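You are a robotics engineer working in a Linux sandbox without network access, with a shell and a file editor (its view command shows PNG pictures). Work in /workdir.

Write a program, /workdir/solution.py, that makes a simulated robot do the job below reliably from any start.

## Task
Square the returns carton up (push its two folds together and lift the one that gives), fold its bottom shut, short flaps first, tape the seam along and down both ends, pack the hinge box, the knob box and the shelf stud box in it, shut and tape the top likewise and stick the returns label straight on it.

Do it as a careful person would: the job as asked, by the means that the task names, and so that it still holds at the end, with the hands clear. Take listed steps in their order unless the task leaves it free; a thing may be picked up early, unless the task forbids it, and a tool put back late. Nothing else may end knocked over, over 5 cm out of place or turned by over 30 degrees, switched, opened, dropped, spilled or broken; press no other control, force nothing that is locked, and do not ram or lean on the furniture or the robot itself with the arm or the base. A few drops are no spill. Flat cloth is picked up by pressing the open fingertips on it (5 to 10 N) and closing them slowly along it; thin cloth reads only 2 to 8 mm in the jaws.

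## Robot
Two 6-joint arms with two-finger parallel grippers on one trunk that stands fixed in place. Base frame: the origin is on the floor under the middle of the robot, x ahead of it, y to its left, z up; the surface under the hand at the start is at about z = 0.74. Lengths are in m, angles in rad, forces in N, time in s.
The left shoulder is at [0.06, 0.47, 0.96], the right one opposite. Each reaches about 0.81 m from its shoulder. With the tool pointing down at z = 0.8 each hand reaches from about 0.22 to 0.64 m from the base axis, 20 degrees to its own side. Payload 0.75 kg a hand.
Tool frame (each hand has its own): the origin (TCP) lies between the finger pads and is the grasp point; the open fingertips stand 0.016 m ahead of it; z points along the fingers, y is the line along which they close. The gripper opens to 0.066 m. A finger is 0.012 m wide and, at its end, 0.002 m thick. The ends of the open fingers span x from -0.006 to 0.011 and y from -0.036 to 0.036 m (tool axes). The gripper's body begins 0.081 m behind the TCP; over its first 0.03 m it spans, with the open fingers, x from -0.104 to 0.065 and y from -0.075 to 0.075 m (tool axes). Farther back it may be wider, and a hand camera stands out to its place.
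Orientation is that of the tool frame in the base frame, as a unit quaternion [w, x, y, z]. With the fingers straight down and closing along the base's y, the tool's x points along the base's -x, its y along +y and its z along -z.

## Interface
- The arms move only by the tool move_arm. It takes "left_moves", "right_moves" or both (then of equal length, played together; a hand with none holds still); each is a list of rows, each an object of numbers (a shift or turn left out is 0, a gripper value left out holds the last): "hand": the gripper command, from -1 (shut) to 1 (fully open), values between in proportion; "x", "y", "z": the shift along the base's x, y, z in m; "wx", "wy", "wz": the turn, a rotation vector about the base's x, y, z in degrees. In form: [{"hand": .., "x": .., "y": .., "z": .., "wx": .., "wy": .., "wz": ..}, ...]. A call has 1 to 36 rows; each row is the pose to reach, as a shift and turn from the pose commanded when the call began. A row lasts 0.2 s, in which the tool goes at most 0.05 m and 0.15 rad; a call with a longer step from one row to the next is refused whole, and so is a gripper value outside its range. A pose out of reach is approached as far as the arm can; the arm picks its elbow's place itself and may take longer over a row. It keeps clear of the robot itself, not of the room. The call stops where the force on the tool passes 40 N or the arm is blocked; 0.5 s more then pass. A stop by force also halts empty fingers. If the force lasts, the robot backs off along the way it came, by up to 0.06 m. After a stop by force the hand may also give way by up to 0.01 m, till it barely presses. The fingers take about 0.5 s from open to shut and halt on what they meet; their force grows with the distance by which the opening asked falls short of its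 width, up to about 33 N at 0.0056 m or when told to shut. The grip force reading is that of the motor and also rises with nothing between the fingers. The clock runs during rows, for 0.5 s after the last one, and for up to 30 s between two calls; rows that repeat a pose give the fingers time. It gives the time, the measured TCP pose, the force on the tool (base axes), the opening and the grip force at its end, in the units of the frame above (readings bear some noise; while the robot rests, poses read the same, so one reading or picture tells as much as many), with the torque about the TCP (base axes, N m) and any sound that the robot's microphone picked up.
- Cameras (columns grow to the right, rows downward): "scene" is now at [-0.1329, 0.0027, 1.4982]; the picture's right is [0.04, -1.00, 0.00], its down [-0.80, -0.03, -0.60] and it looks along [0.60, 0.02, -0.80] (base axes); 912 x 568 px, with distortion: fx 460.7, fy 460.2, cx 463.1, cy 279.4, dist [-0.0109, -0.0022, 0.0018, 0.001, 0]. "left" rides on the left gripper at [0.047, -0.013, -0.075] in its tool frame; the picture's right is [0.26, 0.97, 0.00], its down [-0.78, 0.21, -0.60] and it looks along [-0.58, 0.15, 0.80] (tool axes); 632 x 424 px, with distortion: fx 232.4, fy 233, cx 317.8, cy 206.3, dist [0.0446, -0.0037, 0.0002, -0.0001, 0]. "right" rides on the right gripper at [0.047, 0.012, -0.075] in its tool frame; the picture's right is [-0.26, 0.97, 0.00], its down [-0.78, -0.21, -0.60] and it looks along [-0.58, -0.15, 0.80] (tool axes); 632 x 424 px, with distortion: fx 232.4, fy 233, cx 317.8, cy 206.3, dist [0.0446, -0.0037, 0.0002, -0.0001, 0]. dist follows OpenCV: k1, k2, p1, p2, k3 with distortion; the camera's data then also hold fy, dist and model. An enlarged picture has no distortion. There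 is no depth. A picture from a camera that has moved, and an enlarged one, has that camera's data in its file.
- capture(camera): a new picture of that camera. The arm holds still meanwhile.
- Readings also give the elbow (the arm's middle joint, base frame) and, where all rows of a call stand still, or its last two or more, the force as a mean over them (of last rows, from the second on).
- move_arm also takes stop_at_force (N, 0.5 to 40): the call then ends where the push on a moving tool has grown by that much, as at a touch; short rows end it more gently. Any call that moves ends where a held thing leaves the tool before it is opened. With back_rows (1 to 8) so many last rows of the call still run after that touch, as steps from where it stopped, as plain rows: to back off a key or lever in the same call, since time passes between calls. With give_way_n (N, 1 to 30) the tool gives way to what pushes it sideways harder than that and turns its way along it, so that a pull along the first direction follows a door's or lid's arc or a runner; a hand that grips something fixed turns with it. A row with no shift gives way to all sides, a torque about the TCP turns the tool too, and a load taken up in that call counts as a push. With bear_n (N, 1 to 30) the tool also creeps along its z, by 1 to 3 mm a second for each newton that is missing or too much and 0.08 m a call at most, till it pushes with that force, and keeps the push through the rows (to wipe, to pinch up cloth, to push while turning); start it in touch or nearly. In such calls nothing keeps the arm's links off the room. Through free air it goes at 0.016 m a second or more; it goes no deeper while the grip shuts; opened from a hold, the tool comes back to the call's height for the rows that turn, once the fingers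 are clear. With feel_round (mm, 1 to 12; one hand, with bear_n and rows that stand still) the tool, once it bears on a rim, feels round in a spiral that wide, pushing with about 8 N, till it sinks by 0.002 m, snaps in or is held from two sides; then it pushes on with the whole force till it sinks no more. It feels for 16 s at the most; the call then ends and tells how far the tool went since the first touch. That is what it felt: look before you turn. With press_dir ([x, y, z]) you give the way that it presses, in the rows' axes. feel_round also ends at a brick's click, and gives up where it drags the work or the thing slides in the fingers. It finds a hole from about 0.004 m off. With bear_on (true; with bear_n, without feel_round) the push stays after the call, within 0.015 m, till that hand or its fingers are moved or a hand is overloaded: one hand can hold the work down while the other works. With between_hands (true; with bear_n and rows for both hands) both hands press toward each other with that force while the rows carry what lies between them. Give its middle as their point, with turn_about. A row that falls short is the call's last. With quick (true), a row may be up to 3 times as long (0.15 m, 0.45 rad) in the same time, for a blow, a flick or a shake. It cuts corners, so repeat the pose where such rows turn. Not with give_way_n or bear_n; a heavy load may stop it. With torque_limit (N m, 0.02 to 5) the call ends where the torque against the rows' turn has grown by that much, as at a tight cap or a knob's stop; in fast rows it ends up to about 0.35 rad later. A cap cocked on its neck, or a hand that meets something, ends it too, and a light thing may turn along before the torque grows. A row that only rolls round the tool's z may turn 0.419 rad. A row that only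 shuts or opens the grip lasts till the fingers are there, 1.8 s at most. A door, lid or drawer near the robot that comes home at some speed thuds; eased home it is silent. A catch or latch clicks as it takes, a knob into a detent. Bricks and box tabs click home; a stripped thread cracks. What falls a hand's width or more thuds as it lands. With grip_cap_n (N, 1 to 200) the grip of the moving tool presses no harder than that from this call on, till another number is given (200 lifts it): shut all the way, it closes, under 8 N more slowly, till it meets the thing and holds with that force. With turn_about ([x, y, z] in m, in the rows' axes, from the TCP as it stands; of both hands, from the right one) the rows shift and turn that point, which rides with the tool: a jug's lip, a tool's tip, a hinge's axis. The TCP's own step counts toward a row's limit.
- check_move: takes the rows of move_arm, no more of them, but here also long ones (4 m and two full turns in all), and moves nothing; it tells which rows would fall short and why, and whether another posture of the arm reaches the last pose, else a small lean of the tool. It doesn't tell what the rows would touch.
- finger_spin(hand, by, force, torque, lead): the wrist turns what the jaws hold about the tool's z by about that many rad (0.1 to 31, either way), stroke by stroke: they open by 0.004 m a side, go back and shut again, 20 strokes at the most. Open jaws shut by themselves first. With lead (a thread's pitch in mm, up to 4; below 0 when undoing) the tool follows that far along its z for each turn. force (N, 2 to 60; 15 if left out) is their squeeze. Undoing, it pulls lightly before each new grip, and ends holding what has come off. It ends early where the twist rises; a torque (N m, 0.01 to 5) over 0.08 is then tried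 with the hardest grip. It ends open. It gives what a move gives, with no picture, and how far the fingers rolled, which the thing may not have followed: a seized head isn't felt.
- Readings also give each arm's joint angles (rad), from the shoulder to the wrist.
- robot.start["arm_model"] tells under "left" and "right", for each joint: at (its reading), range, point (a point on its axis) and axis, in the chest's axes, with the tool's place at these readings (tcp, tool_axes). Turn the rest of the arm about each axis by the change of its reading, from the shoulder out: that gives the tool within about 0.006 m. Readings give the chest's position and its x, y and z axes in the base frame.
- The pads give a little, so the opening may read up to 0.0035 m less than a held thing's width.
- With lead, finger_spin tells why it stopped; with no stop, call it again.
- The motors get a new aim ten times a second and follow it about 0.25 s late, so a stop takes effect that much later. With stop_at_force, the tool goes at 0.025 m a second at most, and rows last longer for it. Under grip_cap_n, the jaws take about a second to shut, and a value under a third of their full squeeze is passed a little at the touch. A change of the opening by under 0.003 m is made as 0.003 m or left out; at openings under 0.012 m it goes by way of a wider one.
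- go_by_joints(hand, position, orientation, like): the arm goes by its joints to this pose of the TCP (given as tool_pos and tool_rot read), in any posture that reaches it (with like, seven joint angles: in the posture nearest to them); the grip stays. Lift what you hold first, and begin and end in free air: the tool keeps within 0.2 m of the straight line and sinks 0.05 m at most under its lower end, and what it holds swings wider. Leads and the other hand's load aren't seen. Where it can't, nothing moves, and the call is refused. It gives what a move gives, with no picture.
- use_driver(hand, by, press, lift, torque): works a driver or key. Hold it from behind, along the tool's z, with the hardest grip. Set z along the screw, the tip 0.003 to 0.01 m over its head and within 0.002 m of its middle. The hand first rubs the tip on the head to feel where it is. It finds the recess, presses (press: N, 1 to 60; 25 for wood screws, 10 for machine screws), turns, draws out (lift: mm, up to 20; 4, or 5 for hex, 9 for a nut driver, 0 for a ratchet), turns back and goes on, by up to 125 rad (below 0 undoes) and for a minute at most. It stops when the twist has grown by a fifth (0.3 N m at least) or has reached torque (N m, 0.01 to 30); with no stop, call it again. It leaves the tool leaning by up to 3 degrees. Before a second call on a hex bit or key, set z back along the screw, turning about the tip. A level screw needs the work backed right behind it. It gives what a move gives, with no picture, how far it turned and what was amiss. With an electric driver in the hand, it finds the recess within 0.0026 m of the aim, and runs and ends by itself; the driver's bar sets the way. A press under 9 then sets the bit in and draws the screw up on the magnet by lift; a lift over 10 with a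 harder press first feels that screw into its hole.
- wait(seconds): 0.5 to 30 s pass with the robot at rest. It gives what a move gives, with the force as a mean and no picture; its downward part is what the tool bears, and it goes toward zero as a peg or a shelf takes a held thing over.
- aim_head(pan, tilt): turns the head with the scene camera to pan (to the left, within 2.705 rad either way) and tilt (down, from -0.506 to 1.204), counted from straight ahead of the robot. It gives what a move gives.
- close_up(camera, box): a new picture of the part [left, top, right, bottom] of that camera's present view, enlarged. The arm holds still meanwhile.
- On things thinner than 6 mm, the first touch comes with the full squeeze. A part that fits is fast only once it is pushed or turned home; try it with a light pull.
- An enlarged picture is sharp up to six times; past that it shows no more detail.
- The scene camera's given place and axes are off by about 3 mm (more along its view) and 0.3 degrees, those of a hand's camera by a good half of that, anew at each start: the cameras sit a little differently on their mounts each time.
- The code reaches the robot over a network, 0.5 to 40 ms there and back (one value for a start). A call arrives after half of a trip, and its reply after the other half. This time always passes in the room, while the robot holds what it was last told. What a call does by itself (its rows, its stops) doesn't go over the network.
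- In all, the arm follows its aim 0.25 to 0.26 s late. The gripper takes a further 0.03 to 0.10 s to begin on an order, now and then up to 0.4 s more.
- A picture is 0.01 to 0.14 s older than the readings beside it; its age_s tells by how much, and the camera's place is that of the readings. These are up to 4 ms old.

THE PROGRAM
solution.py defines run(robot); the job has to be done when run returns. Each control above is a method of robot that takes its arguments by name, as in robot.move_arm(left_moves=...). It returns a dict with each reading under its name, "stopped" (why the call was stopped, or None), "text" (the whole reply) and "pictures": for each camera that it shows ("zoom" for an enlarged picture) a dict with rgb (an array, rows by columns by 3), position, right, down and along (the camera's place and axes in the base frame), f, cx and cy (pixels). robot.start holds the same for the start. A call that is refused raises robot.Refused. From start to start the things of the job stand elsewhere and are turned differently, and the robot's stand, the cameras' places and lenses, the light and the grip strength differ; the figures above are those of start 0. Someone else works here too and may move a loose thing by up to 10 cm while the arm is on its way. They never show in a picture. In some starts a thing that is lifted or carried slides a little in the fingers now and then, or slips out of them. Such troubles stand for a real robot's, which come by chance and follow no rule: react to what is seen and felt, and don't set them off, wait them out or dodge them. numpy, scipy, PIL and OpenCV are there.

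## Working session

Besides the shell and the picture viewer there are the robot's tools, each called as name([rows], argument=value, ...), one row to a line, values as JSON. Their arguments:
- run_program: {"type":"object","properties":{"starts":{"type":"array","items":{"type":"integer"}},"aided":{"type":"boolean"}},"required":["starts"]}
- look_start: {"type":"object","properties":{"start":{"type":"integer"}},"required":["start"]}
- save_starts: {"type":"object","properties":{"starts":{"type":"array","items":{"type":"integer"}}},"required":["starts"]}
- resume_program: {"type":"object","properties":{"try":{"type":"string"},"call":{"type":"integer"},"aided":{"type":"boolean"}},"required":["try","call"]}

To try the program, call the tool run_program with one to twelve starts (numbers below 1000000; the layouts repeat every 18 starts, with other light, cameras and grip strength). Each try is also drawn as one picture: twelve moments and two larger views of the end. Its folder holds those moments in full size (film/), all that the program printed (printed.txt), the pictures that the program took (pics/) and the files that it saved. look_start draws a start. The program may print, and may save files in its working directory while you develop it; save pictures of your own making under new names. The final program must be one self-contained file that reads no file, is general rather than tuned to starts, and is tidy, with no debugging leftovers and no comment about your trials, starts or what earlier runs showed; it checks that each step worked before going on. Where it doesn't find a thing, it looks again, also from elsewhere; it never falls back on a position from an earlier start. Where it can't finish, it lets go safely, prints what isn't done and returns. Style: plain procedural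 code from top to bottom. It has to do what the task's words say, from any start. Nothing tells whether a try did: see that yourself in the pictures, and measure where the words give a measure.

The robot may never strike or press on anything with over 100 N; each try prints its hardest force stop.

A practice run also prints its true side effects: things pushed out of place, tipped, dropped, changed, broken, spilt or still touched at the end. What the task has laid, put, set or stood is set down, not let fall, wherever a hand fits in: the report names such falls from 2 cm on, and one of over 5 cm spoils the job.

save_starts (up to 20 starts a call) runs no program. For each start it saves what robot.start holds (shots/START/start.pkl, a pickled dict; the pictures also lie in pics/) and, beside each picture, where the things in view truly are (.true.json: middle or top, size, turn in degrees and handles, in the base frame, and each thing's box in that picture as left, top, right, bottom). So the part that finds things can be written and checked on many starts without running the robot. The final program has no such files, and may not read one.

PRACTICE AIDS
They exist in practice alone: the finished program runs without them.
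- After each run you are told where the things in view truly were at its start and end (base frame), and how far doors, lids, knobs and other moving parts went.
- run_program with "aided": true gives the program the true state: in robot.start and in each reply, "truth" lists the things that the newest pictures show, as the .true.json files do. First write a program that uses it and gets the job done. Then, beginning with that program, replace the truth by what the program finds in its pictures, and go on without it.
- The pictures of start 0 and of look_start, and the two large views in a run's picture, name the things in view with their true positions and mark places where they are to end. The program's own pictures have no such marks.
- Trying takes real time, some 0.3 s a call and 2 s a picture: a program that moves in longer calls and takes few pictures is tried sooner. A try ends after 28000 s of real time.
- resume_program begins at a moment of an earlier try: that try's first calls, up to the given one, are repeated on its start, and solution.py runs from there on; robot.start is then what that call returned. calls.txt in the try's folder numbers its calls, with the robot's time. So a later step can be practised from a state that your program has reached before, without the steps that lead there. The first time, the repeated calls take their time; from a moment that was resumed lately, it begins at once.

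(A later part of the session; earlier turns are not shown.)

```bash
cd /workdir && cat src/a_base.py
```

```text
"""Squares up, packs, tapes and labels a returns carton with two arms.

Lengths are in metres and angles in degrees, joint angles in radians. A pose is
(TCP position, tool axes as columns, gripper command or None). For the carton,
u runs along its seam and n points to the left of u. A step that cannot go on
raises RuntimeError; run() then lets go and prints what is left undone.
"""
import cv2
import numpy as np
from scipy.optimize import minimize
from scipy.spatial.transform import Rotation

X, Y, Z = np.eye(3)
FLAT = np.array([1.0, 1.0, 0.0])
HANDS = ('left', 'right')
SIDE = {'left': 1, 'right': -1}
TABLE = 0.74

# The arm: upper arm, forearm, wrist to TCP, and the bend in the upper arm.
UPPER, FORE, TOOL, BEND = 0.3059, 0.3, 0.2, 0.1974
TIP = np.array([0.0, 0.0, 0.016])
TIP_EDGE = np.array([0.011, 0.0, 0.016])
GRIPPER = np.array(
    [(x, s * y, z) for s in (1, -1) for x, y, z in (
        (0.03, 0.075, -0.081), (-0.03, 0.075, -0.081), (0.03, 0.075, -0.105), (-0.03, 0.075, -0.105),
        (0.065, 0.025, -0.075), (-0.104, 0.022, -0.081), (-0.12, 0.022, -0.14), (-0.065, 0.022, -0.1),
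        (0.04, 0.04, -0.16), (0.04, 0.04, -0.23), (-0.04, 0.04, -0.23))])
FINGERS = np.array(
    [(x, s * y, z) for s in (1, -1) for x, y, z in (
        (0.002, 0.003, 0.016), (0.002, 0.01, -0.02), (0.025, 0.018, -0.055), (-0.025, 0.018, -0.055))])

# The robot, its last readings, the commanded poses and all that has been seen.
S = {}


# ---------------------------------------------------------------- geometry

def vec(*values):
    return np.array(values, float)


def unit(v):
    return np.asarray(v, float) / np.linalg.norm(v)


def sin(degrees):
    return np.sin(np.radians(degrees))


def cos(degrees):
    return np.cos(np.radians(degrees))


def heading(degrees):
    return vec(cos(degrees), sin(degrees), 0)


def bearing(v):
    return np.degrees(np.arctan2(v[1], v[0]))


def wrap(degrees, period=360):
    return (degrees + period / 2) % period - period / 2


def turn(axis, degrees):
    return Rotation.from_rotvec(unit(axis) * np.radians(degrees)).as_matrix()


def turn_between(a, b):
    """Rotation vector (radians) that takes axes a to axes b."""
    return Rotation.from_matrix(b @ a.T).as_rotvec()


def part_turn(a, b, share):
    return Rotation.from_rotvec(turn_between(a, b) * share).as_matrix() @ a


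def at_height(p, z):
    return vec(p[0], p[1], z)


def axes(z, x):
    """Tool axes with the fingers along z and the tool's x as near to x as can be."""
    z = unit(z)
    x = unit(x - z * (x @ z))
    return np.column_stack([x, np.cross(z, x), z])


def leaning(way, lean):
    """Fingers down, tipped by lean toward the level direction way, closing across it."""
    return axes(way * sin(lean) - Z * cos(lean), -way * cos(lean) - Z * sin(lean))


def tip_at(point, R, grip=None, spot=TIP):
    """The pose that puts a spot of the tool on a point."""
    return point - R @ spot, R, grip


def shifted(pose, by):
    return pose[0] + by, pose[1], pose[2]


def gripping(pose, grip):
    return pose[0], pose[1], grip


def jaws(width):
    """Gripper command for an opening."""
    return float(np.clip(width / 0.033 - 1, -1, 1))


# ------------------------------------------------- kinematics and clearance

def shoulder(hand):
    return vec(0.06, 0.47 * SIDE[hand], 0.96)


def joints(hand, P, R):
    """Azimuth, the slopes of upper arm and forearm and the three wrist angles; and the wrist's distance."""
    wrist = P - TOOL * R[..., 2] - shoulder(hand)
    reach = np.linalg.norm(wrist, axis=-1)
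    d = np.clip(reach, 0.05, UPPER + FORE - 1e-4)
    azimuth = np.arctan2(wrist[..., 1], wrist[..., 0])
    slope = np.arctan2(np.hypot(wrist[..., 0], wrist[..., 1]), wrist[..., 2])
    upper = slope - np.arccos((UPPER ** 2 + d * d - FORE ** 2) / (2 * UPPER * d))
    fore = slope + np.arccos((FORE ** 2 + d * d - UPPER ** 2) / (2 * FORE * d))
    base = Rotation.from_euler('ZY', np.stack([azimuth, fore], -1).reshape(-1, 2)).as_matrix()
    M = np.swapaxes(base.reshape(azimuth.shape + (3, 3)), -1, -2) @ R
    return np.stack([azimuth, upper, fore, np.arctan2(M[..., 1, 2], M[..., 0, 2]),
                     np.arccos(np.clip(M[..., 2, 2], -1, 1)), np.arctan2(M[..., 2, 1], -M[..., 2, 0])], -1), reach


def tool_pose(hand, q):
    R = Rotation.from_euler('ZY', q[[0, 2]]).as_matrix() @ Rotation.from_euler('ZYZ', q[3:]).as_matrix()
    out = UPPER * np.sin(q[1]) + FORE * np.sin(q[2])
    up = UPPER * np.cos(q[1]) + FORE * np.cos(q[2])
    return shoulder(hand) + vec(out * np.cos(q[0]), out * np.sin(q[0]), up) + TOOL * R[:, 2], R, None


def block(centre, yaw, length, width, top):
    """An obstacle that stands on the table."""
    return vec(centre[0], centre[1], yaw, length / 2, width / 2, top)


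def distance(points, blocks):
    """Distance of each point from the nearest block, below zero inside."""
    nearest = np.full(points.shape[:-1], 1.0)
    for x, y, yaw, a, b, top in blocks:
        dx, dy = points[..., 0] - x, points[..., 1] - y
        gaps = np.stack([np.abs(dx * cos(yaw) + dy * sin(yaw)) - a,
                         np.abs(dy * cos(yaw) - dx * sin(yaw)) - b, points[..., 2] - top])
        nearest = np.minimum(nearest, np.sqrt((np.maximum(gaps, 0) ** 2).sum(0)) + np.minimum(gaps.max(0), 0))
    return nearest


def clearance(points, blocks, shifts):
    """Least distance of the points from the blocks, up to 0.04, for each level shift of them all."""
    least = np.full(len(shifts), 0.04)
    for one in blocks:
        low = points[points[:, 2] < one[5] + 0.04]
        if len(low) and len(shifts):
            least = np.minimum(least, distance(low + shifts[:, None], [one]).min(1))
    return least


def obstacles(*but):
    return [b for name, blocks in S['blocks'].items() if name not in but for b in blocks]


def hand_points(poses, load=()):
    """Points on the gripper, and on what it holds, for each pose."""
    clouds = []
    for p, R, grip in poses:
        fingers = FINGERS + np.sign(FINGERS) * Y * 0.0165 * (1 + (1 if grip is None else grip))
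        clouds.append(p + np.vstack([GRIPPER, fingers, np.reshape(load, (-1, 3))]) @ R.T)
    return np.array(clouds)


def ease(hand, poses, blocks=(), shifts=np.zeros((1, 3)), load=()):
    """Least margin of the poses to the arm's limits and to the blocks, for each shift of them all."""
    P = np.array([pose[0] for pose in poses]) + shifts[:, None]
    q, reach = joints(hand, P, np.array([pose[1] for pose in poses]))
    margin = np.min([UPPER + FORE - 0.003 - reach, reach - 0.2, 0.15 * (3.0 - np.abs(q[..., 3])),
                     0.15 * (3.0 - np.abs(q[..., 5])), 0.15 * (2.17 - q[..., 4]), 0.15 * (q[..., 4] - 0.15),
                     0.15 * (1.21 + BEND - q[..., 1])], axis=(0, 2))
    hopeful = margin > -0.02
    points = hand_points(poses, load).reshape(-1, 3)
    margin[hopeful] = np.minimum(margin[hopeful], clearance(points, blocks, shifts[hopeful]))
    return margin


def easiest(hand, ways, blocks):
    """The margin of the way, a list of poses, that suits the arm best, and its number; earlier ones go first."""
    margins = [min(ease(hand, way, blocks)[0], 0.02) for way in ways]
    return max(margins), int(np.argmax(margins))


# ------------------------------------------------------------------ motion

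def call(control, **arguments):
    robot = S['robot']
    try:
        reply = getattr(robot, control)(**arguments)
    except robot.Refused as refusal:
        raise RuntimeError('the robot refused %s: %s' % (control, refusal))
    if 'left_tool_pos' in reply:
        S['reading'] = reply
    return reply


def measured(hand):
    w, x, y, z = S['reading'][hand + '_tool_rot']
    return vec(*S['reading'][hand + '_tool_pos']), Rotation.from_quat([x, y, z, w]).as_matrix(), None


def opening(hand):
    return S['reading'][hand + '_opening']


def aim(hand, by=(0, 0, 0), grip=None):
    """The pose that the hand was last sent to, without its trim, shifted by some."""
    (p, R), (dp, dR) = S['command'][hand], S['trim'][hand]
    return p - dp + by, dR.T @ R, grip


def lag(hand):
    return S['command'][hand][0] - measured(hand)[0]


def move(left=None, right=None, speed=0.2, spin=40, **options):
    """Takes the hands through their poses in straight lines, in step. False if the robot stopped short."""
    ways = {hand: way if isinstance(way, list) else [way] for hand, way in zip(HANDS, (left, right)) if way}
    rows = {hand: [] for hand in ways}
    last = {hand: S['command'][hand] for hand in ways}
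    for i in range(max(map(len, ways.values()))):
        goals = {}
        for hand, way in ways.items():
            p, R, grip = way[min(i, len(way) - 1)]
            goals[hand] = p + S['trim'][hand][0], S['trim'][hand][1] @ R, grip
        steps = max(1, int(np.ceil(5 * max(
            max(np.linalg.norm(p - last[hand][0]) / speed,
                np.degrees(np.linalg.norm(turn_between(last[hand][1], R))) / spin)
            for hand, (p, R, _) in goals.items()) - 1e-6)))
        for hand, (p, R, grip) in goals.items():
            p0, R0 = last[hand]
            rows[hand] += [(p0 + (p - p0) * k / steps, part_turn(R0, R, k / steps), grip) for k in range(1, steps + 1)]
            last[hand] = p, R
    for first in range(0, max(map(len, rows.values())), 36):
        arguments = {}
        for hand in ways:
            p0, R0 = S['command'][hand]
            arguments[hand + '_moves'] = [
                dict(zip(('x', 'y', 'z', 'wx', 'wy', 'wz'), np.r_[p - p0, np.degrees(turn_between(R0, R))].tolist()),
                     **({} if grip is None else {'hand': float(grip)}))
                for p, R, grip in rows[hand][first:first + 36]]
        reply = call('move_arm', **arguments, **options)
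        if reply['stopped'] or 'short by' in reply['text']:
            for hand in HANDS if reply['stopped'] else ways:
                S['command'][hand] = measured(hand)[:2]
                S['trim'][hand] = np.zeros(3), np.eye(3)
            return False
        for hand in ways:
            S['command'][hand] = rows[hand][first:first + 36][-1][:2]
    return True


def move_both(pairs, **options):
    return move([pair[0] for pair in pairs], [pair[1] for pair in pairs], **options)


def nudge(hands, by, **options):
    return move(**{hand: aim(hand, by) for hand in hands}, **options)


def grip(hands, command, force=200):
    return move(**{hand: [aim(hand, grip=command)] * 5 for hand in hands}, grip_cap_n=force)


def retrim(hand, dp, dR=np.eye(3)):
    """Adds to the offset that the hand's later poses get, and gives the pose to send it to anew."""
    goal = aim(hand)
    S['trim'][hand] = S['trim'][hand][0] + dp, dR @ S['trim'][hand][1]
    return goal


def settle(hands):
    """Trims the command until the soft arm reads where it was sent."""
    for _ in range(2):
        goals = {}
        for hand in hands:
            (p, R, _), (at, has, _) = aim(hand), measured(hand)
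            if np.linalg.norm(p - at) > 0.003 or np.linalg.norm(turn_between(has, R)) > 0.03:
                goals[hand] = retrim(hand, np.clip(p - at, -0.035, 0.035), R @ has.T)
        if not goals:
            return
        move(**goals)


def posture(hand, pose, bent_back=False):
    """Joint angles for a pose, with the wrist bent the usual way or back."""
    q = joints(hand, *pose[:2])[0]
    return np.r_[q[:3], q[3] - np.pi * np.sign(q[3]), -q[4], q[5] - np.pi * np.sign(q[5])] if bent_back else q


def swing(hand, a, b):
    """Poses from one posture to another with all joints turning evenly."""
    poses = [tool_pose(hand, a + (b - a) * share) for share in np.linspace(0, 1, 61)]
    kept = poses[:1]
    for pose, ahead in zip(poses[1:], poses[2:]):
        if (np.linalg.norm(ahead[0] - kept[-1][0]) > 0.045
                or np.linalg.norm(turn_between(kept[-1][1], ahead[1])) > 0.142):
            kept.append(pose)
    return kept[1:] + poses[-1:]


def raised(hand, pose, by):
    """The pose lifted, and drawn in toward the shoulder as far as the reach demands."""
    wrist = pose[0] + Z * by - TOOL * pose[1][:, 2] - shoulder(hand)
    excess = np.hypot(*wrist[:2]) - np.sqrt(max(0.598 ** 2 - wrist[2] ** 2, 0.04))
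    return shifted(pose, Z * by - unit(wrist * FLAT) * max(excess, 0)) if by else pose


def route(hand, goal):
    """A way to the goal over all obstacles: up as far as needed, across and down."""
    start, load, bent_back = aim(hand), S['load'][hand], S['reading'][hand + '_joint angles'][5] < 0
    blocks = obstacles() + [block(X, 0, 4, 4, TABLE)]
    room = lambda poses: distance(hand_points(poses, load), blocks).min()
    wanted = min(0.03, room([start]) - 0.002, room([goal]) - 0.002)
    best = None
    for up, down in sorted(((a, b) for a in (0, 0.05, 0.1, 0.16, 0.24) for b in (0, 0.05, 0.1, 0.16, 0.24)), key=sum):
        stations = [posture(hand, start, bent_back), posture(hand, raised(hand, start, up), bent_back),
                    posture(hand, raised(hand, goal, down)), posture(hand, goal)]
        way = [pose for a, b in zip(stations, stations[1:]) if (a != b).any() for pose in swing(hand, a, b)] + [goal]
        clear = room(way)
        if best is None or clear > best[0] + 0.002:
            best = clear, way
        if clear >= wanted:
            break
    return [gripping(pose, goal[2]) for pose in best[1]]


def travel(left=None, right=None, exact=True):
    """Brings the hands to poses in free air."""
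    goals = {hand: goal for hand, goal in zip(HANDS, (left, right)) if goal}
    for hand in goals:
        S['trim'][hand] = np.zeros(3), np.eye(3)
    if not move(**{hand: route(hand, goal) for hand, goal in goals.items()}, speed=0.24, spin=42):
        raise RuntimeError('an arm was stopped on its way')
    if exact:
        settle(goals)


def rest_pose(hand):
    out = heading(35 * SIDE[hand])
    return at_height(shoulder(hand) + out * 0.27, 1.03), leaning(out, 0), 1


def stand_clear(hands=HANDS):
    travel(**{hand: rest_pose(hand) for hand in hands}, exact=False)


def press(hands, way, depth, most=0.07):
    """Advances the hands from free air until each is held back by depth. False if one meets nothing."""
    nudge(hands, way * 0.008, speed=0.05)
    free = {hand: lag(hand) @ way for hand in hands}
    for _ in range(int(most / 0.006)):
        steps = {}
        for hand in hands:
            held = lag(hand) @ way - free[hand]
            if held < depth - 0.002:
                steps[hand] = aim(hand, way * (depth - held if held > 0.003 else max(depth, 0.006)))
                most -= (steps[hand][0] - aim(hand)[0]) @ way / len(hands)
        if not steps:
            return True
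        if most < 0 or not move(**steps, speed=0.05):
            break
    return False


def start_up(robot):
    S.update(robot=robot, reading=robot.start, load={hand: () for hand in HANDS},
             busy={hand: None for hand in HANDS})
    S['command'] = {hand: measured(hand)[:2] for hand in HANDS}
    S['trim'] = {hand: (np.zeros(3), np.eye(3)) for hand in HANDS}
    S['blocks'] = {'robot': [block((-0.1, 0), 0, 0.57, 1.4, 0.83)]
                   + [block(shoulder(hand), 0, 0.14, 0.14, 1.0) for hand in HANDS]}
```

```bash
cd /workdir && cat src/b_vision.py
```

```text
# -------------------------------------------------------------- the things

BOXES = {'hinge box': ('green', 0.1, 0.052, 0.038), 'knob box': ('yellow', 0.08, 0.045, 0.038),
         'shelf stud box': ('red', 0.065, 0.042, 0.028)}
LABEL_LONG, LABEL_WIDE, LABEL_HEIGHT = 0.114, 0.076, TABLE + 0.075

# The carton: half its outer length and width, its flaps, and the height of its middle either way up.
HALF_LONG, HALF_WIDE, FLAP = 0.1135, 0.0785, 0.075
BOTTOM_UP, UPRIGHT = TABLE + 0.126, TABLE + 0.052

# The tape gun in its own axes: toward the nose, toward the top of the roll, along the roll's axle.
ROLLER, ROLL, GUN_GRIP = vec(0.1415, -0.0505, 0), vec(0.036, 0.0085, 0), vec(-0.046, -0.0175, 0)
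GUN_HALF = 0.029


def cuboid(centre, R, size):
    return centre + (vec(*np.ndindex(2, 2, 2)) - 0.5) * size @ R.T


def drum(centre, radius, length):
    return np.array([centre + heading(a) * radius + Z * length * s for a in range(0, 360, 24) for s in (-0.5, 0.5)])


def gun_parts():
    return {'roll': drum(ROLL, 0.054, 0.05), 'roller': drum(ROLLER, 0.012, 2 * GUN_HALF),
            'hub': drum(ROLL, 0.037, 0), 'handle': cuboid(vec(-0.0915, -0.0175, 0), np.eye(3), vec(0.123, 0.018, 0.034))}


def panels(middle, u, e, t, flaps, far_flaps):
    """Walls and flaps of the carton: its long walls run along u, its short ones along e and its tube along t.

    The flaps at the end that t points to, and those at the other, are bent inward by these angles,
    in the order: long at -e, long at +e, short at -u, short at +u.
    """
    walls = [(-e * HALF_WIDE, u * HALF_LONG), (e * HALF_WIDE, u * HALF_LONG),
             (-u * HALF_LONG, e * HALF_WIDE), (u * HALF_LONG, e * HALF_WIDE)]
    parts = []
    for i, (out, along) in enumerate(walls):
        inward = unit(along * (out @ along) / (along @ along) - out)
        parts.append([middle + out + along * a + t * b for a in (-1, 1) for b in (-0.05, 0.05)])
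        for end, angle in ((t, flaps[i]), (-t, far_flaps[i])):
            reach = (end * cos(angle) + inward * sin(angle)) * FLAP
            parts.append([middle + out + end * 0.05 + along * a + reach * b for a in (-0.97, 0.97) for b in (0, 1)])
    return np.array(parts)


def lying_panels(x, y, yaw, skew):
    """The carton on its front wall, with (x, y) under its middle."""
    u = heading(yaw)
    e = u * cos(skew) + Z * sin(skew)
    return panels(vec(x, y, TABLE + 0.004 + 0.075 * e[2]), u, e, heading(yaw + 90), [0] * 4, [0] * 4)


def standing_panels(z, x, y, yaw, skew, *flaps):
    return panels(vec(x, y, z), heading(yaw), heading(yaw + skew), Z, flaps, [0 if z == BOTTOM_UP else 90] * 4)


# ------------------------------------------------------------------ seeing

def project(picture, points):
    d = np.asarray(points) - picture['position']
    depth = np.maximum(d @ picture['along'], 0.01)
    x, y = d @ picture['right'] / depth, d @ picture['down'] / depth
    if 'dist' in picture:
        r2 = np.minimum(x * x + y * y, 4)
        bulge = 1 + picture['dist'][0] * r2 + picture['dist'][1] * r2 * r2
        x, y = x * bulge, y * bulge
    return np.stack([picture['cx'] + picture['f'] * x, picture['cy'] + picture['f'] * y], -1)


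def on_level(picture, pixel, z):
    """Where a pixel's ray meets the height z, lens distortion aside."""
    ray = (picture['along'] + picture['right'] * (pixel[0] - picture['cx']) / picture['f']
           + picture['down'] * (pixel[1] - picture['cy']) / picture['f'])
    return picture['position'] + ray * (z - picture['position'][2]) / min(ray[2], -0.01)


def sample(picture, layer, points):
    where = project(picture, points).astype(np.float32)
    return cv2.remap(layer.astype(np.float32), where[..., 0], where[..., 1], cv2.INTER_LINEAR)


def log_colour(picture):
    return np.log(cv2.GaussianBlur(picture['rgb'].astype(np.float32), (0, 0), 0.9) + 4)


def wood_colour(picture, points):
    """The middling colour of the brighter half of these points of the table."""
    seen = sample(picture, log_colour(picture), points).reshape(-1, 3)
    seen = seen[(seen[:, 0] > seen[:, 2]) & (seen.min(1) > 2)]
    if len(seen) < 50:
        raise RuntimeError('the table is not in view')
    return np.median(seen[seen.mean(1) >= np.median(seen.mean(1))], axis=0)


def sort_colours(picture, wood):
    """Adds masks of the colours, judged against the table's wood so that the light does not matter."""
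    r, g, b = np.moveaxis(log_colour(picture) - wood, -1, 0)
    red, yellow = r - g, g - b
    picture.update(
        green=(red < -0.3) & (yellow > -0.2), yellow=(yellow > 0.35) & (yellow - 2.6 * red > 0.1),
        red=(red > 0.36) & (yellow < 0.3), blue=(red < -0.3) & (yellow < -0.42),
        orange=(red > 0.17) & (yellow > 0.27) & (yellow - 2.6 * red < 0.1),
        card=(red > 0.05) & (red < 0.42) & (yellow > -0.03), wood=(np.abs(red) <= 0.05) & (np.abs(yellow) < 0.11),
        white=(yellow < -0.11) & (red > -0.3) & (g > -0.25), dark=(yellow < -0.1) & (red > -0.3) & (g < -0.55))
    return picture


def look(camera='scene'):
    picture = dict(call('capture', camera=camera)['pictures'][camera])
    for key in ('position', 'right', 'down', 'along'):
        picture[key] = np.asarray(picture[key], float)
    S[camera + ' view'] = picture
    if camera == 'scene':
        grid = np.stack(np.meshgrid(np.arange(0.34, 0.6, 0.005), np.arange(-0.6, 0.38, 0.005), TABLE), -1)[:, :, 0]
        if 'wood' not in S:
            S['wood'] = wood_colour(picture, grid)
        return sort_colours(picture, S['wood'])
    grid = np.stack(np.meshgrid(*[np.linspace(-0.15, 0.15, 40)] * 2, 0), -1)[:, :, 0]
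    return sort_colours(picture, wood_colour(picture, at_height(measured(camera)[0], TABLE) + grid))


def look_close(point, size):
    """An enlarged view from the head of a region that is about size high."""
    view = S['scene view']
    height, width = view['rgb'].shape[:2]
    half = min(view['f'] * size / 2 / ((point - view['position']) @ view['along']), height / 2 - 1)
    half = vec(half * width / height, half)
    centre = np.clip(project(view, point), half, vec(width, height) - half)
    picture = dict(call('close_up', camera='scene', box=np.r_[centre - half, centre + half].astype(int).tolist())
                   ['pictures']['zoom'])
    for key in ('position', 'right', 'down', 'along'):
        picture[key] = np.asarray(picture[key], float)
    picture.update(rgb=cv2.resize(picture['rgb'], None, fx=0.5, fy=0.5, interpolation=cv2.INTER_AREA),
                   f=picture['f'] / 2, cx=picture['cx'] / 2 - 0.25, cy=picture['cy'] / 2 - 0.25)
    return sort_colours(picture, S['wood'])


def morph(mask, operation, size):
    return cv2.morphologyEx(mask.astype(np.uint8), operation, np.ones((size, size), np.uint8)) > 0


def patches(mask, most=4):
    """The largest connected parts of a mask."""
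    count, labels, stats, _ = cv2.connectedComponentsWithStats(mask.astype(np.uint8))
    return [labels == i + 1 for i in np.argsort(-stats[1:, cv2.CC_STAT_AREA])[:most]
            if stats[i + 1, cv2.CC_STAT_AREA] >= 30]


def hull(mask):
    outline = cv2.convexHull(cv2.findNonZero(mask.astype(np.uint8)))
    return cv2.fillConvexPoly(np.zeros(mask.shape, np.uint8), outline, 1) > 0


def middle_of(mask):
    return np.argwhere(mask).mean(0)[::-1]


def draw(picture, parts):
    """The silhouette of convex parts, each given by its corners."""
    canvas = np.zeros(picture['rgb'].shape[:2], np.uint8)
    for corners in (project(picture, parts) * 16).astype(np.int32):
        cv2.fillConvexPoly(canvas, cv2.convexHull(corners), 1, cv2.LINE_8, 4)
    return canvas


def fit(picture, layers, guesses, steps, stiffness=0.0):
    """Fits shapes to masks. A layer is (mask, pixels that tell nothing, parts as a function of the values).

    Gives the best values and how well shapes and masks then overlap, from 0 to 1. A value that strays by its
    step from the first guess costs its stiffness, as a share of the masks' area.
    """
    weights = [np.where(mask, 1, np.where(hidden, 0, -1)).astype(np.float32) for mask, hidden, _ in layers]
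    area = max(sum(mask.sum() for mask, _, _ in layers), 1)
    steps, first = vec(*steps), vec(*guesses[0])

    def cost(values):
        cover = 0
        for weight, (_, _, parts) in zip(weights, layers):
            canvas = draw(picture, parts(*values))
            x, y, w, h = cv2.boundingRect(canvas)
            cover += np.sum(weight[y:y + h, x:x + w] * canvas[y:y + h, x:x + w])
        return np.sum(stiffness * ((values - first) / steps) ** 2) - cover / area

    values = min((vec(*guess) for guess in guesses), key=cost)
    for scale in (1, -0.5, 0.25):
        simplex = np.vstack([values, values + np.diag(steps * scale)])
        values = minimize(cost, values, method='Nelder-Mead',
                          options=dict(initial_simplex=simplex, maxfev=40 * len(values), fatol=2e-4, xatol=1e3)).x
    drawn = [draw(picture, parts(*values)) > 0 for _, _, parts in layers]
    both = sum((shape & mask).sum() for shape, (mask, _, _) in zip(drawn, layers))
    either = sum((shape & ~hidden | mask).sum() for shape, (mask, hidden, _) in zip(drawn, layers))
    return values, both / max(either, 1)


def on_table(point):
    return S['near edge'] - 0.04 < point[0] < 0.9 and -0.95 < point[1] < S['left edge'] + 0.02


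def find_cuboid(picture, candidates, hidden, size, z):
    """Middle and yaw of the level cuboid that fits one of the masks; None if none fits."""
    parts = lambda x, y, yaw: [cuboid(vec(x, y, z), turn(Z, yaw), size)]
    for mask in map(hull, candidates):
        x, y, _ = on_level(picture, middle_of(mask), z)
        if on_table((x, y)) and 0.45 < mask.sum() / max(draw(picture, parts(x, y, 45)).sum(), 1) < 1.6:
            values, match = fit(picture, [(mask, hidden, parts)],
                                [(x, y, yaw) for yaw in range(-90, 90, 12)], (0.005, 0.005, 8))
            if match > 0.7:
                return vec(values[0], values[1], z), wrap(values[2], 180)


def box_masks(picture, name):
    """Patches of a box's colour, joined across the white panels on it."""
    gap = int(picture['f'] * 0.012 / (picture['position'][2] - TABLE)) | 1
    return patches(morph(picture[BOXES[name][0]], cv2.MORPH_CLOSE, gap), 8)


def find_box(picture, name):
    size = vec(*BOXES[name][1:])
    return find_cuboid(picture, box_masks(picture, name), picture['dark'], size, TABLE + size[2] / 2)


def label_masks(picture):
    """White patches that dark surrounds."""
    around = morph(picture['dark'], cv2.MORPH_DILATE, 7)
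    return [mask for mask in patches(morph(picture['white'], cv2.MORPH_OPEN, 4), 16)
            if np.mean(around[morph(hull(mask), cv2.MORPH_GRADIENT, 3)]) > 0.6]


def find_label(picture):
    """The label on its feeder: its middle, and the heading from its free end to the other."""
    return find_cuboid(picture, label_masks(picture), False, vec(LABEL_LONG, LABEL_WIDE, 0), LABEL_HEIGHT)


def lying_gun(x, y, yaw, face):
    """Middle and axes of the gun on the table; face is 1 with the roll to the left of the handle, else -1."""
    return vec(x, y, TABLE + GUN_HALF), turn(Z, yaw) @ np.diag([1, face, face])


def find_gun(picture):
    """The tape gun lying on one of its sides, as (x, y, yaw, face), from its blue hub and handle."""
    parts, best = gun_parts(), (0.7, None)
    blue = [(hull(mask), on_level(picture, middle_of(mask), TABLE + 0.045))
            for mask in patches(morph(picture['blue'], cv2.MORPH_OPEN, 3), 8)]
    blue = [found for found in blue if on_table(found[1] + X * 0.05)][:3]
    for (hub, front), (handle, back), face in ((a, b, face) for a in blue for b in blue for face in (1, -1)):
        if 0.08 < np.linalg.norm(front - back) < 0.17:
            def placed(part, lift):
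                return lambda x, y, yaw: [vec(x, y, TABLE + lift) + parts[part] @ lying_gun(x, y, yaw, face)[1].T]
            yaw = bearing(front - back) - 11.5 * face
            x, y, _ = front - lying_gun(0, 0, yaw, face)[1] @ ROLL
            values, match = fit(picture, [(hub, False, placed('hub', 0.054)),
                                          (handle, picture['dark'], placed('handle', GUN_HALF))],
                                [(x, y, yaw)], (0.005, 0.005, 3))
            best = max(best, (match, (*values, face)), key=lambda found: found[0])
    return best[1]


def find_table(picture):
    """The table's near and left edges, and the leaflet that stands on it as blocks."""
    xs, ys = np.arange(0.2, 1.1, 0.005), np.arange(-0.95, 0.8, 0.005)
    grid = np.stack(np.meshgrid(xs, ys, TABLE, indexing='ij'), -1)[:, :, 0]
    wood = patches(morph(sample(picture, picture['wood'] | picture['card'], grid) > 0.5, cv2.MORPH_OPEN, 5), 1)
    if not wood:
        return None
    rows, columns = wood[0].any(1), wood[0].any(0)
    near = np.median(xs[wood[0].argmax(0)][columns])
    left = np.median(ys[::-1][wood[0][:, ::-1].argmax(1)][rows])
    paper = (sample(picture, picture['white'], grid) > 0.5) & morph(hull(wood[0]), cv2.MORPH_ERODE, 5)
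    blocks = []
    for sheet in patches(morph(paper, cv2.MORPH_CLOSE, 3), 1):
        sheet = hull(sheet)
        across = np.flatnonzero(sheet.any(0))
        if len(across) > 50:
            inner = across[len(across) // 4:-len(across) // 4]
            slope, x0 = np.polyfit(ys[inner], xs[sheet.argmax(0)[inner]], 1)
            foot = ys[across][xs[sheet.argmax(0)[across]] < x0 + slope * ys[across] + 0.03]
            yaw = -np.degrees(np.arctan(slope))
            middle = vec(x0 + slope * foot.mean(), foot.mean(), 0)
            blocks = [block(middle + heading(yaw) * (0.1 + back), yaw, 0.2, np.ptp(foot) + 0.02, TABLE + top)
                      for back, top in ((0, 0.06), (0.02, 0.13), (0.045, 0.2), (0.07, 0.27))]
    return near, left, blocks


def find_carton(picture, parts, guess, steps, stiffness=0.0):
    """Fits the carton to the card in view; the first values are x, y and yaw."""
    card = patches(morph(picture['card'], cv2.MORPH_OPEN, 3), 6)
    near = morph(draw(picture, parts(*guess)), cv2.MORPH_DILATE, 9)
    card = [mask for i, mask in enumerate(card) if i == 0 or near[mask].mean() > 0.7]
    if not card:
        return vec(*guess), 0
    card = np.any(card, axis=0)
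    shift = on_level(picture, middle_of(card), 0.83) - on_level(picture, middle_of(near), 0.83) if near.any() else 0 * X
    guesses = [guess] + [(guess[0] + shift[0] * k, guess[1] + shift[1] * k, guess[2] + yaw, *guess[3:])
                         for k in (0.5, 1) for yaw in range(-45, 46, 15)]
    beside = picture['wood'] | picture['white'] & ~hull(card)
    return fit(picture, [(card, ~beside, parts)], guesses, steps, stiffness)
```

```bash
cd /workdir && cat src/c_poses.py src/d_places.py src/e_find.py
```

```text
# ------------------------------------------------------ poses for the steps
# Each function gives poses, or (left, right) pairs of them, for a carton whose middle is at O and whose seam
# has the heading yaw. The same poses serve to choose the places to work at and to do the work.

def dragging(hand, point, lean):
    """Shut fingertips on a point, leaning out from the shoulder."""
    return tip_at(point, leaning(unit((point - shoulder(hand)) * FLAT), lean), -1, TIP_EDGE)


def on_box(centre, way, lean, above, grip):
    """Fingers astride a box whose length lies along way."""
    return tip_at(at_height(centre, TABLE + 0.015 + above) + way * 0.014, leaning(way, lean), grip)


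def at_folds(F, yaw, gap, skew=0):
    """Open fingertips against the two folds of the lying carton, whose walls stand at skew."""
    u, share = heading(yaw), max(skew - 25, 0) / 65
    return (tip_at(F - u * (0.185 + gap), leaning(u, 45 + 5 * share), 1),
            tip_at(F + u * (0.035 + gap + 0.15 * cos(skew)) + Z * 0.15 * sin(skew), leaning(-u, 30 + 25 * share), 1))


def on_flap(hinge, yaw, rise, grip):
    """Pinches a flap that points from its hinge toward the robot, risen by some degrees."""
    along = Z * sin(rise) - heading(yaw + 90) * cos(rise)
    return hinge + along * 0.055, axes(-along, heading(yaw)), grip


def upper_hinge(F, yaw, skew):
    """Where the upper bottom flap of the lying tube is hinged."""
    return F + heading(yaw) * (0.15 * cos(skew) - 0.075) - heading(yaw + 90) * 0.05 + Z * (0.004 + 0.15 * sin(skew))


def standing_up(O, skew):
    """Carries the upper bottom flap of the lying tube up and over, so that it comes to stand around O."""
    height = 0.15 * sin(skew)
    feet = at_height(O, TABLE) - X * height / 2 - Y * 0.04 * cos(skew)
    radius, last = np.hypot(0.175, height), np.degrees(np.arctan2(0.175, -height))
    return [on_flap(feet + (Z * sin(a) - X * cos(a)) * radius, -90, rise, -1)
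            for a, rise in zip(np.linspace(75, last, 5), np.linspace(75, 88, 5))]


def short_flap_pinch(O, yaw, skew, lean, grip):
    u, e = heading(yaw), heading(yaw + skew)
    pair = []
    for s in (-1, 1):
        along = Z * cos(lean) + np.cross(e, Z) * s * sin(lean)
        R = turn(np.cross(e, along), 22) @ axes(-along, -e)
        pair.append((O + u * s * 0.1115 - e * 0.015 + Z * 0.048 + along * 0.057, R, grip))
    return pair


def folding(O, way, half, angle, radius, lean):
    """Open fingers on the backs of two facing flaps that stand at an angle; way runs from the left to the right one."""
    spot = vec(-0.006 + 0.017 * np.clip((angle - 30) / 50, 0, 1), 0, 0.016)
    return [tip_at(O + Z * 0.05 - inward * half + (inward * sin(angle) + Z * cos(angle)) * radius
                   + (Z * sin(angle) - inward * cos(angle)) * 0.0035, leaning(inward, lean), 1, spot)
            for inward in (way, -way)]


def short_bottom_folds(O, yaw):
    return [folding(O - Z * 0.002, heading(yaw), 0.11, *stage) for stage in (
        (-25, 0.062, 38), (15, 0.062, 38), (35, 0.06, 38), (55, 0.055, 38), (75, 0.05, 38), (110, 0.042, 38),
        (135, 0.04, 34), (178, 0.042, 22))]


def long_bottom_folds(O, yaw):
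    return [folding(O, heading(yaw - 90), 0.075, angle, radius, 45 + angle / 10) for angle, radius in (
        (-40, 0.064), (0, 0.064), (20, 0.062), (35, 0.06), (50, 0.056), (65, 0.052), (80, 0.048), (95, 0.045),
        (105, 0.045))]


def turning(O, yaw, normal, gap, shut=True):
    """Shut fingertips on two facing walls; normal is the heading that the left one of them faces.

    The hands lie flatter and lower on a carton that is not shut, to keep off its standing flaps.
    """
    half = HALF_LONG if abs(wrap(normal - yaw, 180)) < 45 else HALF_WIDE
    lean, swerve, height = (38, 42, 0.03) if shut else (58, 28, -0.005)
    spot, middle = heading(normal) * (half + gap), O + Z * height
    way = heading(normal + np.clip(90 - normal, -swerve, swerve))
    return tip_at(middle + spot, leaning(-way, lean), -1), tip_at(middle - spot, leaning(way, lean), -1)


def turning_round(O, shut=True):
    """The ends of the strokes that turn the carton all the way round."""
    return [turning(O, normal - side, normal, 0.02, shut) for normal in (44, 136) for side in (0, 90)]


def lid(O):
    """The middle of the carton's shut upper face."""
    return O + Z * 0.055


def on_lid(O, yaw, along, across, above, hand, grip):
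    """Fingertips on the shut long flaps, reaching in from the hand's side."""
    n = heading(yaw + 90)
    return tip_at(lid(O) + heading(yaw) * along + n * across + Z * above, leaning(-n * SIDE[hand], 58), grip, TIP_EDGE)


def holding_seam(O, yaw, above):
    """The left fingers lie across the near half of the seam and keep both long flaps down."""
    return on_lid(O, yaw, -0.06, -0.022, above, 'left', 0)


def gun_axes(yaw, tilt):
    nose = heading(yaw) * cos(tilt) - Z * sin(tilt)
    top = heading(yaw) * sin(tilt) + Z * cos(tilt)
    return np.column_stack([nose, top, np.cross(nose, top)])


def gun_in_hand():
    """The gun's middle and axes in the right tool's frame."""
    return S.get('gun in hand', (vec(-0.044, 0.0175, -0.007), np.diag([-1.0, 1, -1])))


def gun_load():
    offset, in_hand = gun_in_hand()
    return offset + np.vstack([gun_parts()['roll'][::3], gun_parts()['roller'][::5]]) @ in_hand.T


def holding_gun(point, R, spot=ROLLER):
    """The right hand's pose that gives the gun the axes R and puts a spot of it on a point."""
    offset, in_hand = gun_in_hand()
    return tip_at(point, R @ in_hand.T, -1, offset + in_hand @ spot)


def taping(O, yaw, along, above):
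    """The gun, nose down, with its roller's axle this far along the seam and over the lid."""
    return holding_gun(lid(O) + heading(yaw) * along + Z * above, gun_axes(yaw, 87))


def rolling_over(O, yaw, roll, gap, pitch):
    """The left fingertips are the pivot; the open right hand rolls the carton by the other long wall."""
    n, up = heading(yaw + 90), Z * cos(roll) + heading(yaw) * sin(roll)
    R = axes(n * cos(pitch) - up * sin(pitch), -up * cos(pitch) - n * sin(pitch))
    return (tip_at(O + n * (HALF_WIDE + gap), leaning(heading(yaw * 0.5 - 80), 62), -1),
            tip_at(O - n * (HALF_WIDE + gap), R, 1, vec(0.002, 0, 0.016)))


def flipping(start, end, yaw):
    high = at_height(start, 0.937), at_height(end, 0.937)
    return ([rolling_over(start, yaw, 180, 0, -15), rolling_over(high[0], yaw, 180, 0, 0)]
            + [rolling_over(high[0] + (high[1] - high[0]) * k, yaw, 180 - 180 * k, 0, 0) for k in np.linspace(0.1, 1, 10)]
            + [rolling_over(end + Z * 0.02, yaw, 0, 0, 25), rolling_over(end, yaw, 0, 0, 27)])


def beside(O, yaw, across, z, lean):
    """Open fingertips at both sides of the seam."""
    n = heading(yaw + 90)
    return [tip_at(at_height(O, z) + n * s * across, leaning(-n * s, lean), 1) for s in (1, -1)]


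def spreading(O, yaw):
    return [beside(O, yaw, *stage) for stage in (
        (0.04, 0.95, 42), (0.04, 0.895, 42), (0.09, 0.89, 40), (0.115, 0.87, 35), (0.12, 0.845, 32), (0.117, 0.822, 30))]


def in_carton(O, yaw, along, across, above):
    """The left hand with a box across the open carton, this far above its floor."""
    n = heading(yaw + 90)
    return on_box(O + heading(yaw) * along + n * across, -n, 16, 0.007 + above, None)


def short_top_folds(O, yaw):
    """Shut fingertips reach in from the sides: the left behind the near flap, the right behind the far one."""
    u = heading(yaw)
    return [[tip_at(O + Z * 0.0475 - inward * 0.11 + (inward * sin(angle) + Z * cos(angle)) * radius
                    + (Z * sin(angle) - inward * cos(angle)) * 0.006, leaning(heading(yaw + way), lean), -1)
             for inward, way in ((u, -65), (-u, 82))] for angle, radius, lean in (
        (-30, 0.06, 45), (0, 0.06, 45), (20, 0.06, 42), (40, 0.06, 38), (60, 0.06, 35), (80, 0.055, 32),
        (100, 0.05, 28), (120, 0.047, 24), (140, 0.045, 20), (160, 0.045, 20))]


def long_top_folds(O, yaw):
    """From under the spread flaps up and over."""
    return ([beside(O, yaw, *stage) for stage in ((0.175, 0.852, 55), (0.135, 0.86, 55), (0.11, 0.89, 55))]
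            + [folding(O + Z * 0.0015, heading(yaw - 90), 0.075, angle, 0.06 if angle < 70 else 0.05, 55)
               for angle in (0, 20, 40, 60, 80, 95, 105)])


def holding_label(point, yaw, pitch, grip):
    """The left hand, closing up and down, with its fingers pitched down along the heading yaw."""
    z = heading(yaw) * cos(pitch) - Z * sin(pitch)
    return point, axes(z, heading(yaw + 90)), grip


def label_spot(O, yaw):
    return lid(O) + heading(yaw + 90) * 0.03


def dabbing(point, yaw):
    return tip_at(point, leaning(heading(yaw + 90), 30), -1, TIP_EDGE)


# ---------------------------------------------------------- places to work
# For a carton over the origin with its seam at some heading, each to_... function gives what a step needs:
# the poses of the left hand, those of the right hand, points that the carton and the tape gun take up,
# and how far behind the table's near edge the carton's middle has to lie.

PLACES = np.array([(x, y, 0) for x in np.arange(0.31, 0.52, 0.01) for y in np.arange(-0.3, 0.1, 0.01)])
SEAM_YAWS = (-10, 0, -20, 10, -30)
SETBACK = {BOTTOM_UP: 0.115, UPRIGHT: 0.085}
LYING, BOTTOM, TOP = Z * TABLE, Z * BOTTOM_UP, Z * UPRIGHT


def footprint(yaw, half_long=HALF_LONG, half_wide=HALF_WIDE):
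    return [heading(yaw) * a * half_long + heading(yaw + 90) * b * half_wide + Z * 0.75
            for a in np.linspace(-1, 1, 7) for b in np.linspace(-1, 1, 5)]


def to_drag(yaw):
    return [dragging('left', vec(0.4, -0.2, TABLE) - heading(yaw) * 0.13, 45)], [], footprint(yaw, 0.185, 0.125), 0.06


def to_square(yaw):
    left, right = zip(at_folds(LYING, yaw, 0.022), at_folds(LYING, yaw, 0, 40), at_folds(LYING, yaw, 0, 88))
    pinch = on_flap(upper_hinge(LYING, yaw, 48), yaw, 45, 0.6)
    return left, right + (pinch, shifted(pinch, -0.03 * pinch[1][:, 2])), footprint(yaw, 0.185, 0.125), 0.06


def to_stand(yaw):
    left, right = short_flap_pinch(BOTTOM, yaw, 48, 15, 0.6)
    return [left], [right] + standing_up(BOTTOM, 48), footprint(yaw, 0.165, 0.07), 0.09


def to_fold_short(yaw):
    pairs = [short_flap_pinch(BOTTOM, yaw, skew, 10, -1) for skew in (90, 143)] + short_bottom_folds(BOTTOM, yaw)
    return (*zip(*pairs), footprint(yaw), 0.1)


def to_turn(z, shut):
    disc = [point for yaw in range(0, 180, 30) for point in footprint(yaw)]
    return lambda yaw: (*zip(*turning_round(Z * z, shut)), disc, SETBACK[z])


def to_tape(z):
    def needs(yaw):
        poses = [taping(Z * z, yaw, *spot) for spot in ((-0.015, 0.012), (0.14, 0.03), (0.14, -0.05))]
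        gun = hand_points(poses, gun_load())[:, len(GRIPPER) + len(FINGERS):].reshape(-1, 3)
        return [holding_seam(Z * z, yaw, 0)], poses, footprint(yaw) + list(gun), SETBACK[z]
    return needs


def to_shut_bottom(yaw):
    left, right = zip(*long_bottom_folds(BOTTOM, yaw))
    hold, tape, solid, setback = to_tape(BOTTOM_UP)(yaw)
    return list(left) + hold, list(right) + tape, solid, setback


def to_lift(yaw):
    return (*zip(*flipping(BOTTOM, TOP, yaw)[:2]), footprint(yaw), 0.11)


def to_pack(yaw):
    left, right = zip(*flipping(BOTTOM, TOP, yaw)[1:], *spreading(TOP, yaw), *short_top_folds(TOP, yaw),
                      *long_top_folds(TOP, yaw))
    boxes = tuple(in_carton(TOP, yaw, *spot) for spot in ((0.03, -0.01, 0), (-0.034, -0.01, 0), (0, 0, 0.125)))
    legs = [heading(yaw) * 0.17 * cos(a) + heading(yaw + 90) * side * HALF_WIDE + Z * (0.937 + 0.17 * sin(a))
            for a in (-40, -20, 0, 20) for side in (-1, 1)]
    hold, tape, solid, setback = to_tape(UPRIGHT)(yaw)
    return left + boxes, right + tuple(tape), solid + legs, setback


def to_label(yaw):
    spot, u = label_spot(TOP, yaw), heading(yaw)
    return ([holding_label(spot - u * back + Z * above, yaw, 20, -1) for back, above in ((0.055, 0.08), (0.085, 0.01))],
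            [dabbing(spot + u * along, yaw) for along in (-0.043, 0.04)], footprint(yaw), 0.085)


def margin(needs, yaw, blocks, places):
    left, right, solid, setback = needs(yaw)
    return np.min([clearance(np.array(solid), blocks, places), places[:, 0] - S['near edge'] - setback]
                  + [ease(hand, poses, blocks, places) for hand, poses in zip(HANDS, (left, right)) if poses], axis=0)


def choose(needs, yaws, here, blocks):
    """The place near here and the heading that suit a step best, and the margin that they leave."""
    best = None
    for rank, yaw in enumerate(yaws):
        margins = margin(needs, yaw, blocks, PLACES)
        scores = np.minimum(margins, 0.025) - 0.05 * np.linalg.norm(PLACES - here * FLAT, axis=1) - 0.001 * rank
        if best is None or scores.max() > best[0]:
            best = scores.max(), PLACES[scores.argmax()], yaw, margins[scores.argmax()]
    return best[1:]


def suits(needs, O, yaw, best):
    """Whether the step can as well be done where the carton is."""
    return margin(needs, yaw, obstacles('carton'), (O * FLAT)[None])[0] > min(0.012, best - 0.006)


def plan_work():
    """Notes the room that the work on the carton will take, so that the boxes can be kept out of it."""
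    blocks = obstacles('carton', *BOXES)
    here, yaw = S['carton']
    cloud = []
    for needs, yaws in ((to_square, (-90, -80, -100)), (to_stand, [-90]), (to_fold_short, [-90]),
                        (to_turn(BOTTOM_UP, False), [0]), (to_shut_bottom, SEAM_YAWS), (to_turn(BOTTOM_UP, True), [0]),
                        (to_pack, SEAM_YAWS)):
        here, yaw, _ = choose(needs, yaws, here, blocks)
        left, right, solid, _ = needs(yaw)
        cloud += [here + solid, here + hand_points(list(left) + list(right)).reshape(-1, 3)]
    S['work room'] = np.vstack(cloud)
    S['packing place'] = here, yaw


# ---------------------------------------------------------- keeping track

def face(pan, tilt=0.9):
    if S.get('gaze') != (pan, tilt):
        call('aim_head', pan=pan, tilt=tilt)
        S['gaze'] = pan, tilt
    return look()


def search(what, finder):
    """Looks for a thing from the head; if need be with the empty hands out of the way and from other angles."""
    found = finder(face(-0.1))
    if found:
        return found
    stand_clear([hand for hand in HANDS if not S['busy'][hand]])
    for gaze in ((-0.1, 0.95), (-0.5, 0.9), (0.3, 0.9), (-0.1, 0.7)):
        found = finder(face(*gaze))
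        if found:
            face(-0.1)
            return found
    raise RuntimeError('I cannot find ' + what)


def see(what, finder, place):
    """Finds a thing in an enlarged view of where it was, else by a search."""
    if what in S:
        found = finder(look_close(place(S[what]), 0.3))
        if found and np.linalg.norm(place(found) - place(S[what])) < 0.06:
            S[what] = found
            return found
    found = search('the ' + what, finder)
    S[what] = finder(look_close(place(found), 0.3)) or found
    return S[what]


def box_block(name, centre, yaw):
    return block(centre, yaw, *BOXES[name][1:3], TABLE + BOXES[name][3])


def see_box(name):
    centre, yaw = see(name, lambda picture: find_box(picture, name), lambda found: found[0])
    S['blocks'][name] = [box_block(name, centre, yaw)]
    return centre, yaw


def see_label():
    centre, yaw = see('label', find_label, lambda found: found[0])
    S['blocks']['feeder'] = [block(centre + heading(yaw) * 0.026, yaw, 0.12, 0.118, LABEL_HEIGHT),
                             block(centre, yaw, LABEL_LONG, LABEL_WIDE, LABEL_HEIGHT)]
    return centre, yaw


def see_gun():
    found = see('tape gun', find_gun, lambda found: lying_gun(*found)[0])
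    middle, R = lying_gun(*found)
    S['blocks']['gun'] = [block(middle + R @ spot, found[2], length, width, TABLE + 0.058) for spot, length, width in (
        (ROLL, 0.1, 0.1), (vec(-0.09, -0.0175, 0), 0.13, 0.024), (vec(0.11, -0.035, 0), 0.09, 0.06))]
    return found


def see_carton(parts, z, rest=(), steps=(), stiffness=0.0):
    """Finds the carton by a model of it; gives the model's values after x, y and yaw."""
    O, yaw = S['carton']

    def finder(picture):
        values, match = find_carton(picture, parts, (O[0], O[1], yaw, *rest), (0.01, 0.01, 4, *steps), stiffness)
        return match > 0.82 and list(values)

    x, y, yaw, *rest = finder(look_close(at_height(O, z + 0.03), 0.46)) or search('the carton', finder)
    corners = parts(x, y, yaw, *rest).reshape(-1, 3)
    size = np.ptp(corners @ turn(Z, yaw), axis=0)
    S['carton'] = vec(x, y, z), yaw
    S['blocks']['carton'] = [block((x, y), yaw, size[0], size[1], corners[:, 2].max() + 0.004)]
    return rest


def see_flat():
    see_carton(lambda x, y, yaw: lying_panels(x, y, yaw, 2), TABLE)
    return S['carton']


def see_tube(skew):
    """Finds the carton on its feet with all flaps open, and gives the angle between its walls."""
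    return see_carton(lambda *values: standing_panels(BOTTOM_UP, *values), BOTTOM_UP, (skew, 0, 0, 0, 0),
                      (8, 10, 10, 10, 10), vec(0, 0, 0, 0, 1, 1, 1, 1) * 0.001)[0]


def see_standing():
    """Finds the squared carton, whose upper flaps stand about as noted (long ones, short ones)."""
    z, (long, short) = S['carton'][0][2], S['flaps']
    if min(long, short) >= 90:
        see_carton(lambda x, y, yaw: standing_panels(z, x, y, yaw, 90, 90, 90, 90, 90), z)
    else:
        see_carton(lambda x, y, yaw, *flaps: standing_panels(z, x, y, yaw, 90, *flaps), z, (long, long, short, short),
                   (10, 10, 10, 10), vec(0, 0, 0, 1, 1, 1, 1) * 0.001)
    return S['carton']


def survey():
    stand_clear()
    S['near edge'], S['left edge'], S['blocks']['leaflet'] = search('the table', find_table)
    see_label()
    S['gun home'] = see_gun()
    for name in BOXES:
        see_box(name)
    card = search('the carton', lambda picture: patches(morph(picture['card'], cv2.MORPH_OPEN, 3), 1))[0]
    S['carton'] = on_level(S['scene view'], middle_of(card), TABLE), -90
    see_flat()
    see_flat()
    plan_work()
```

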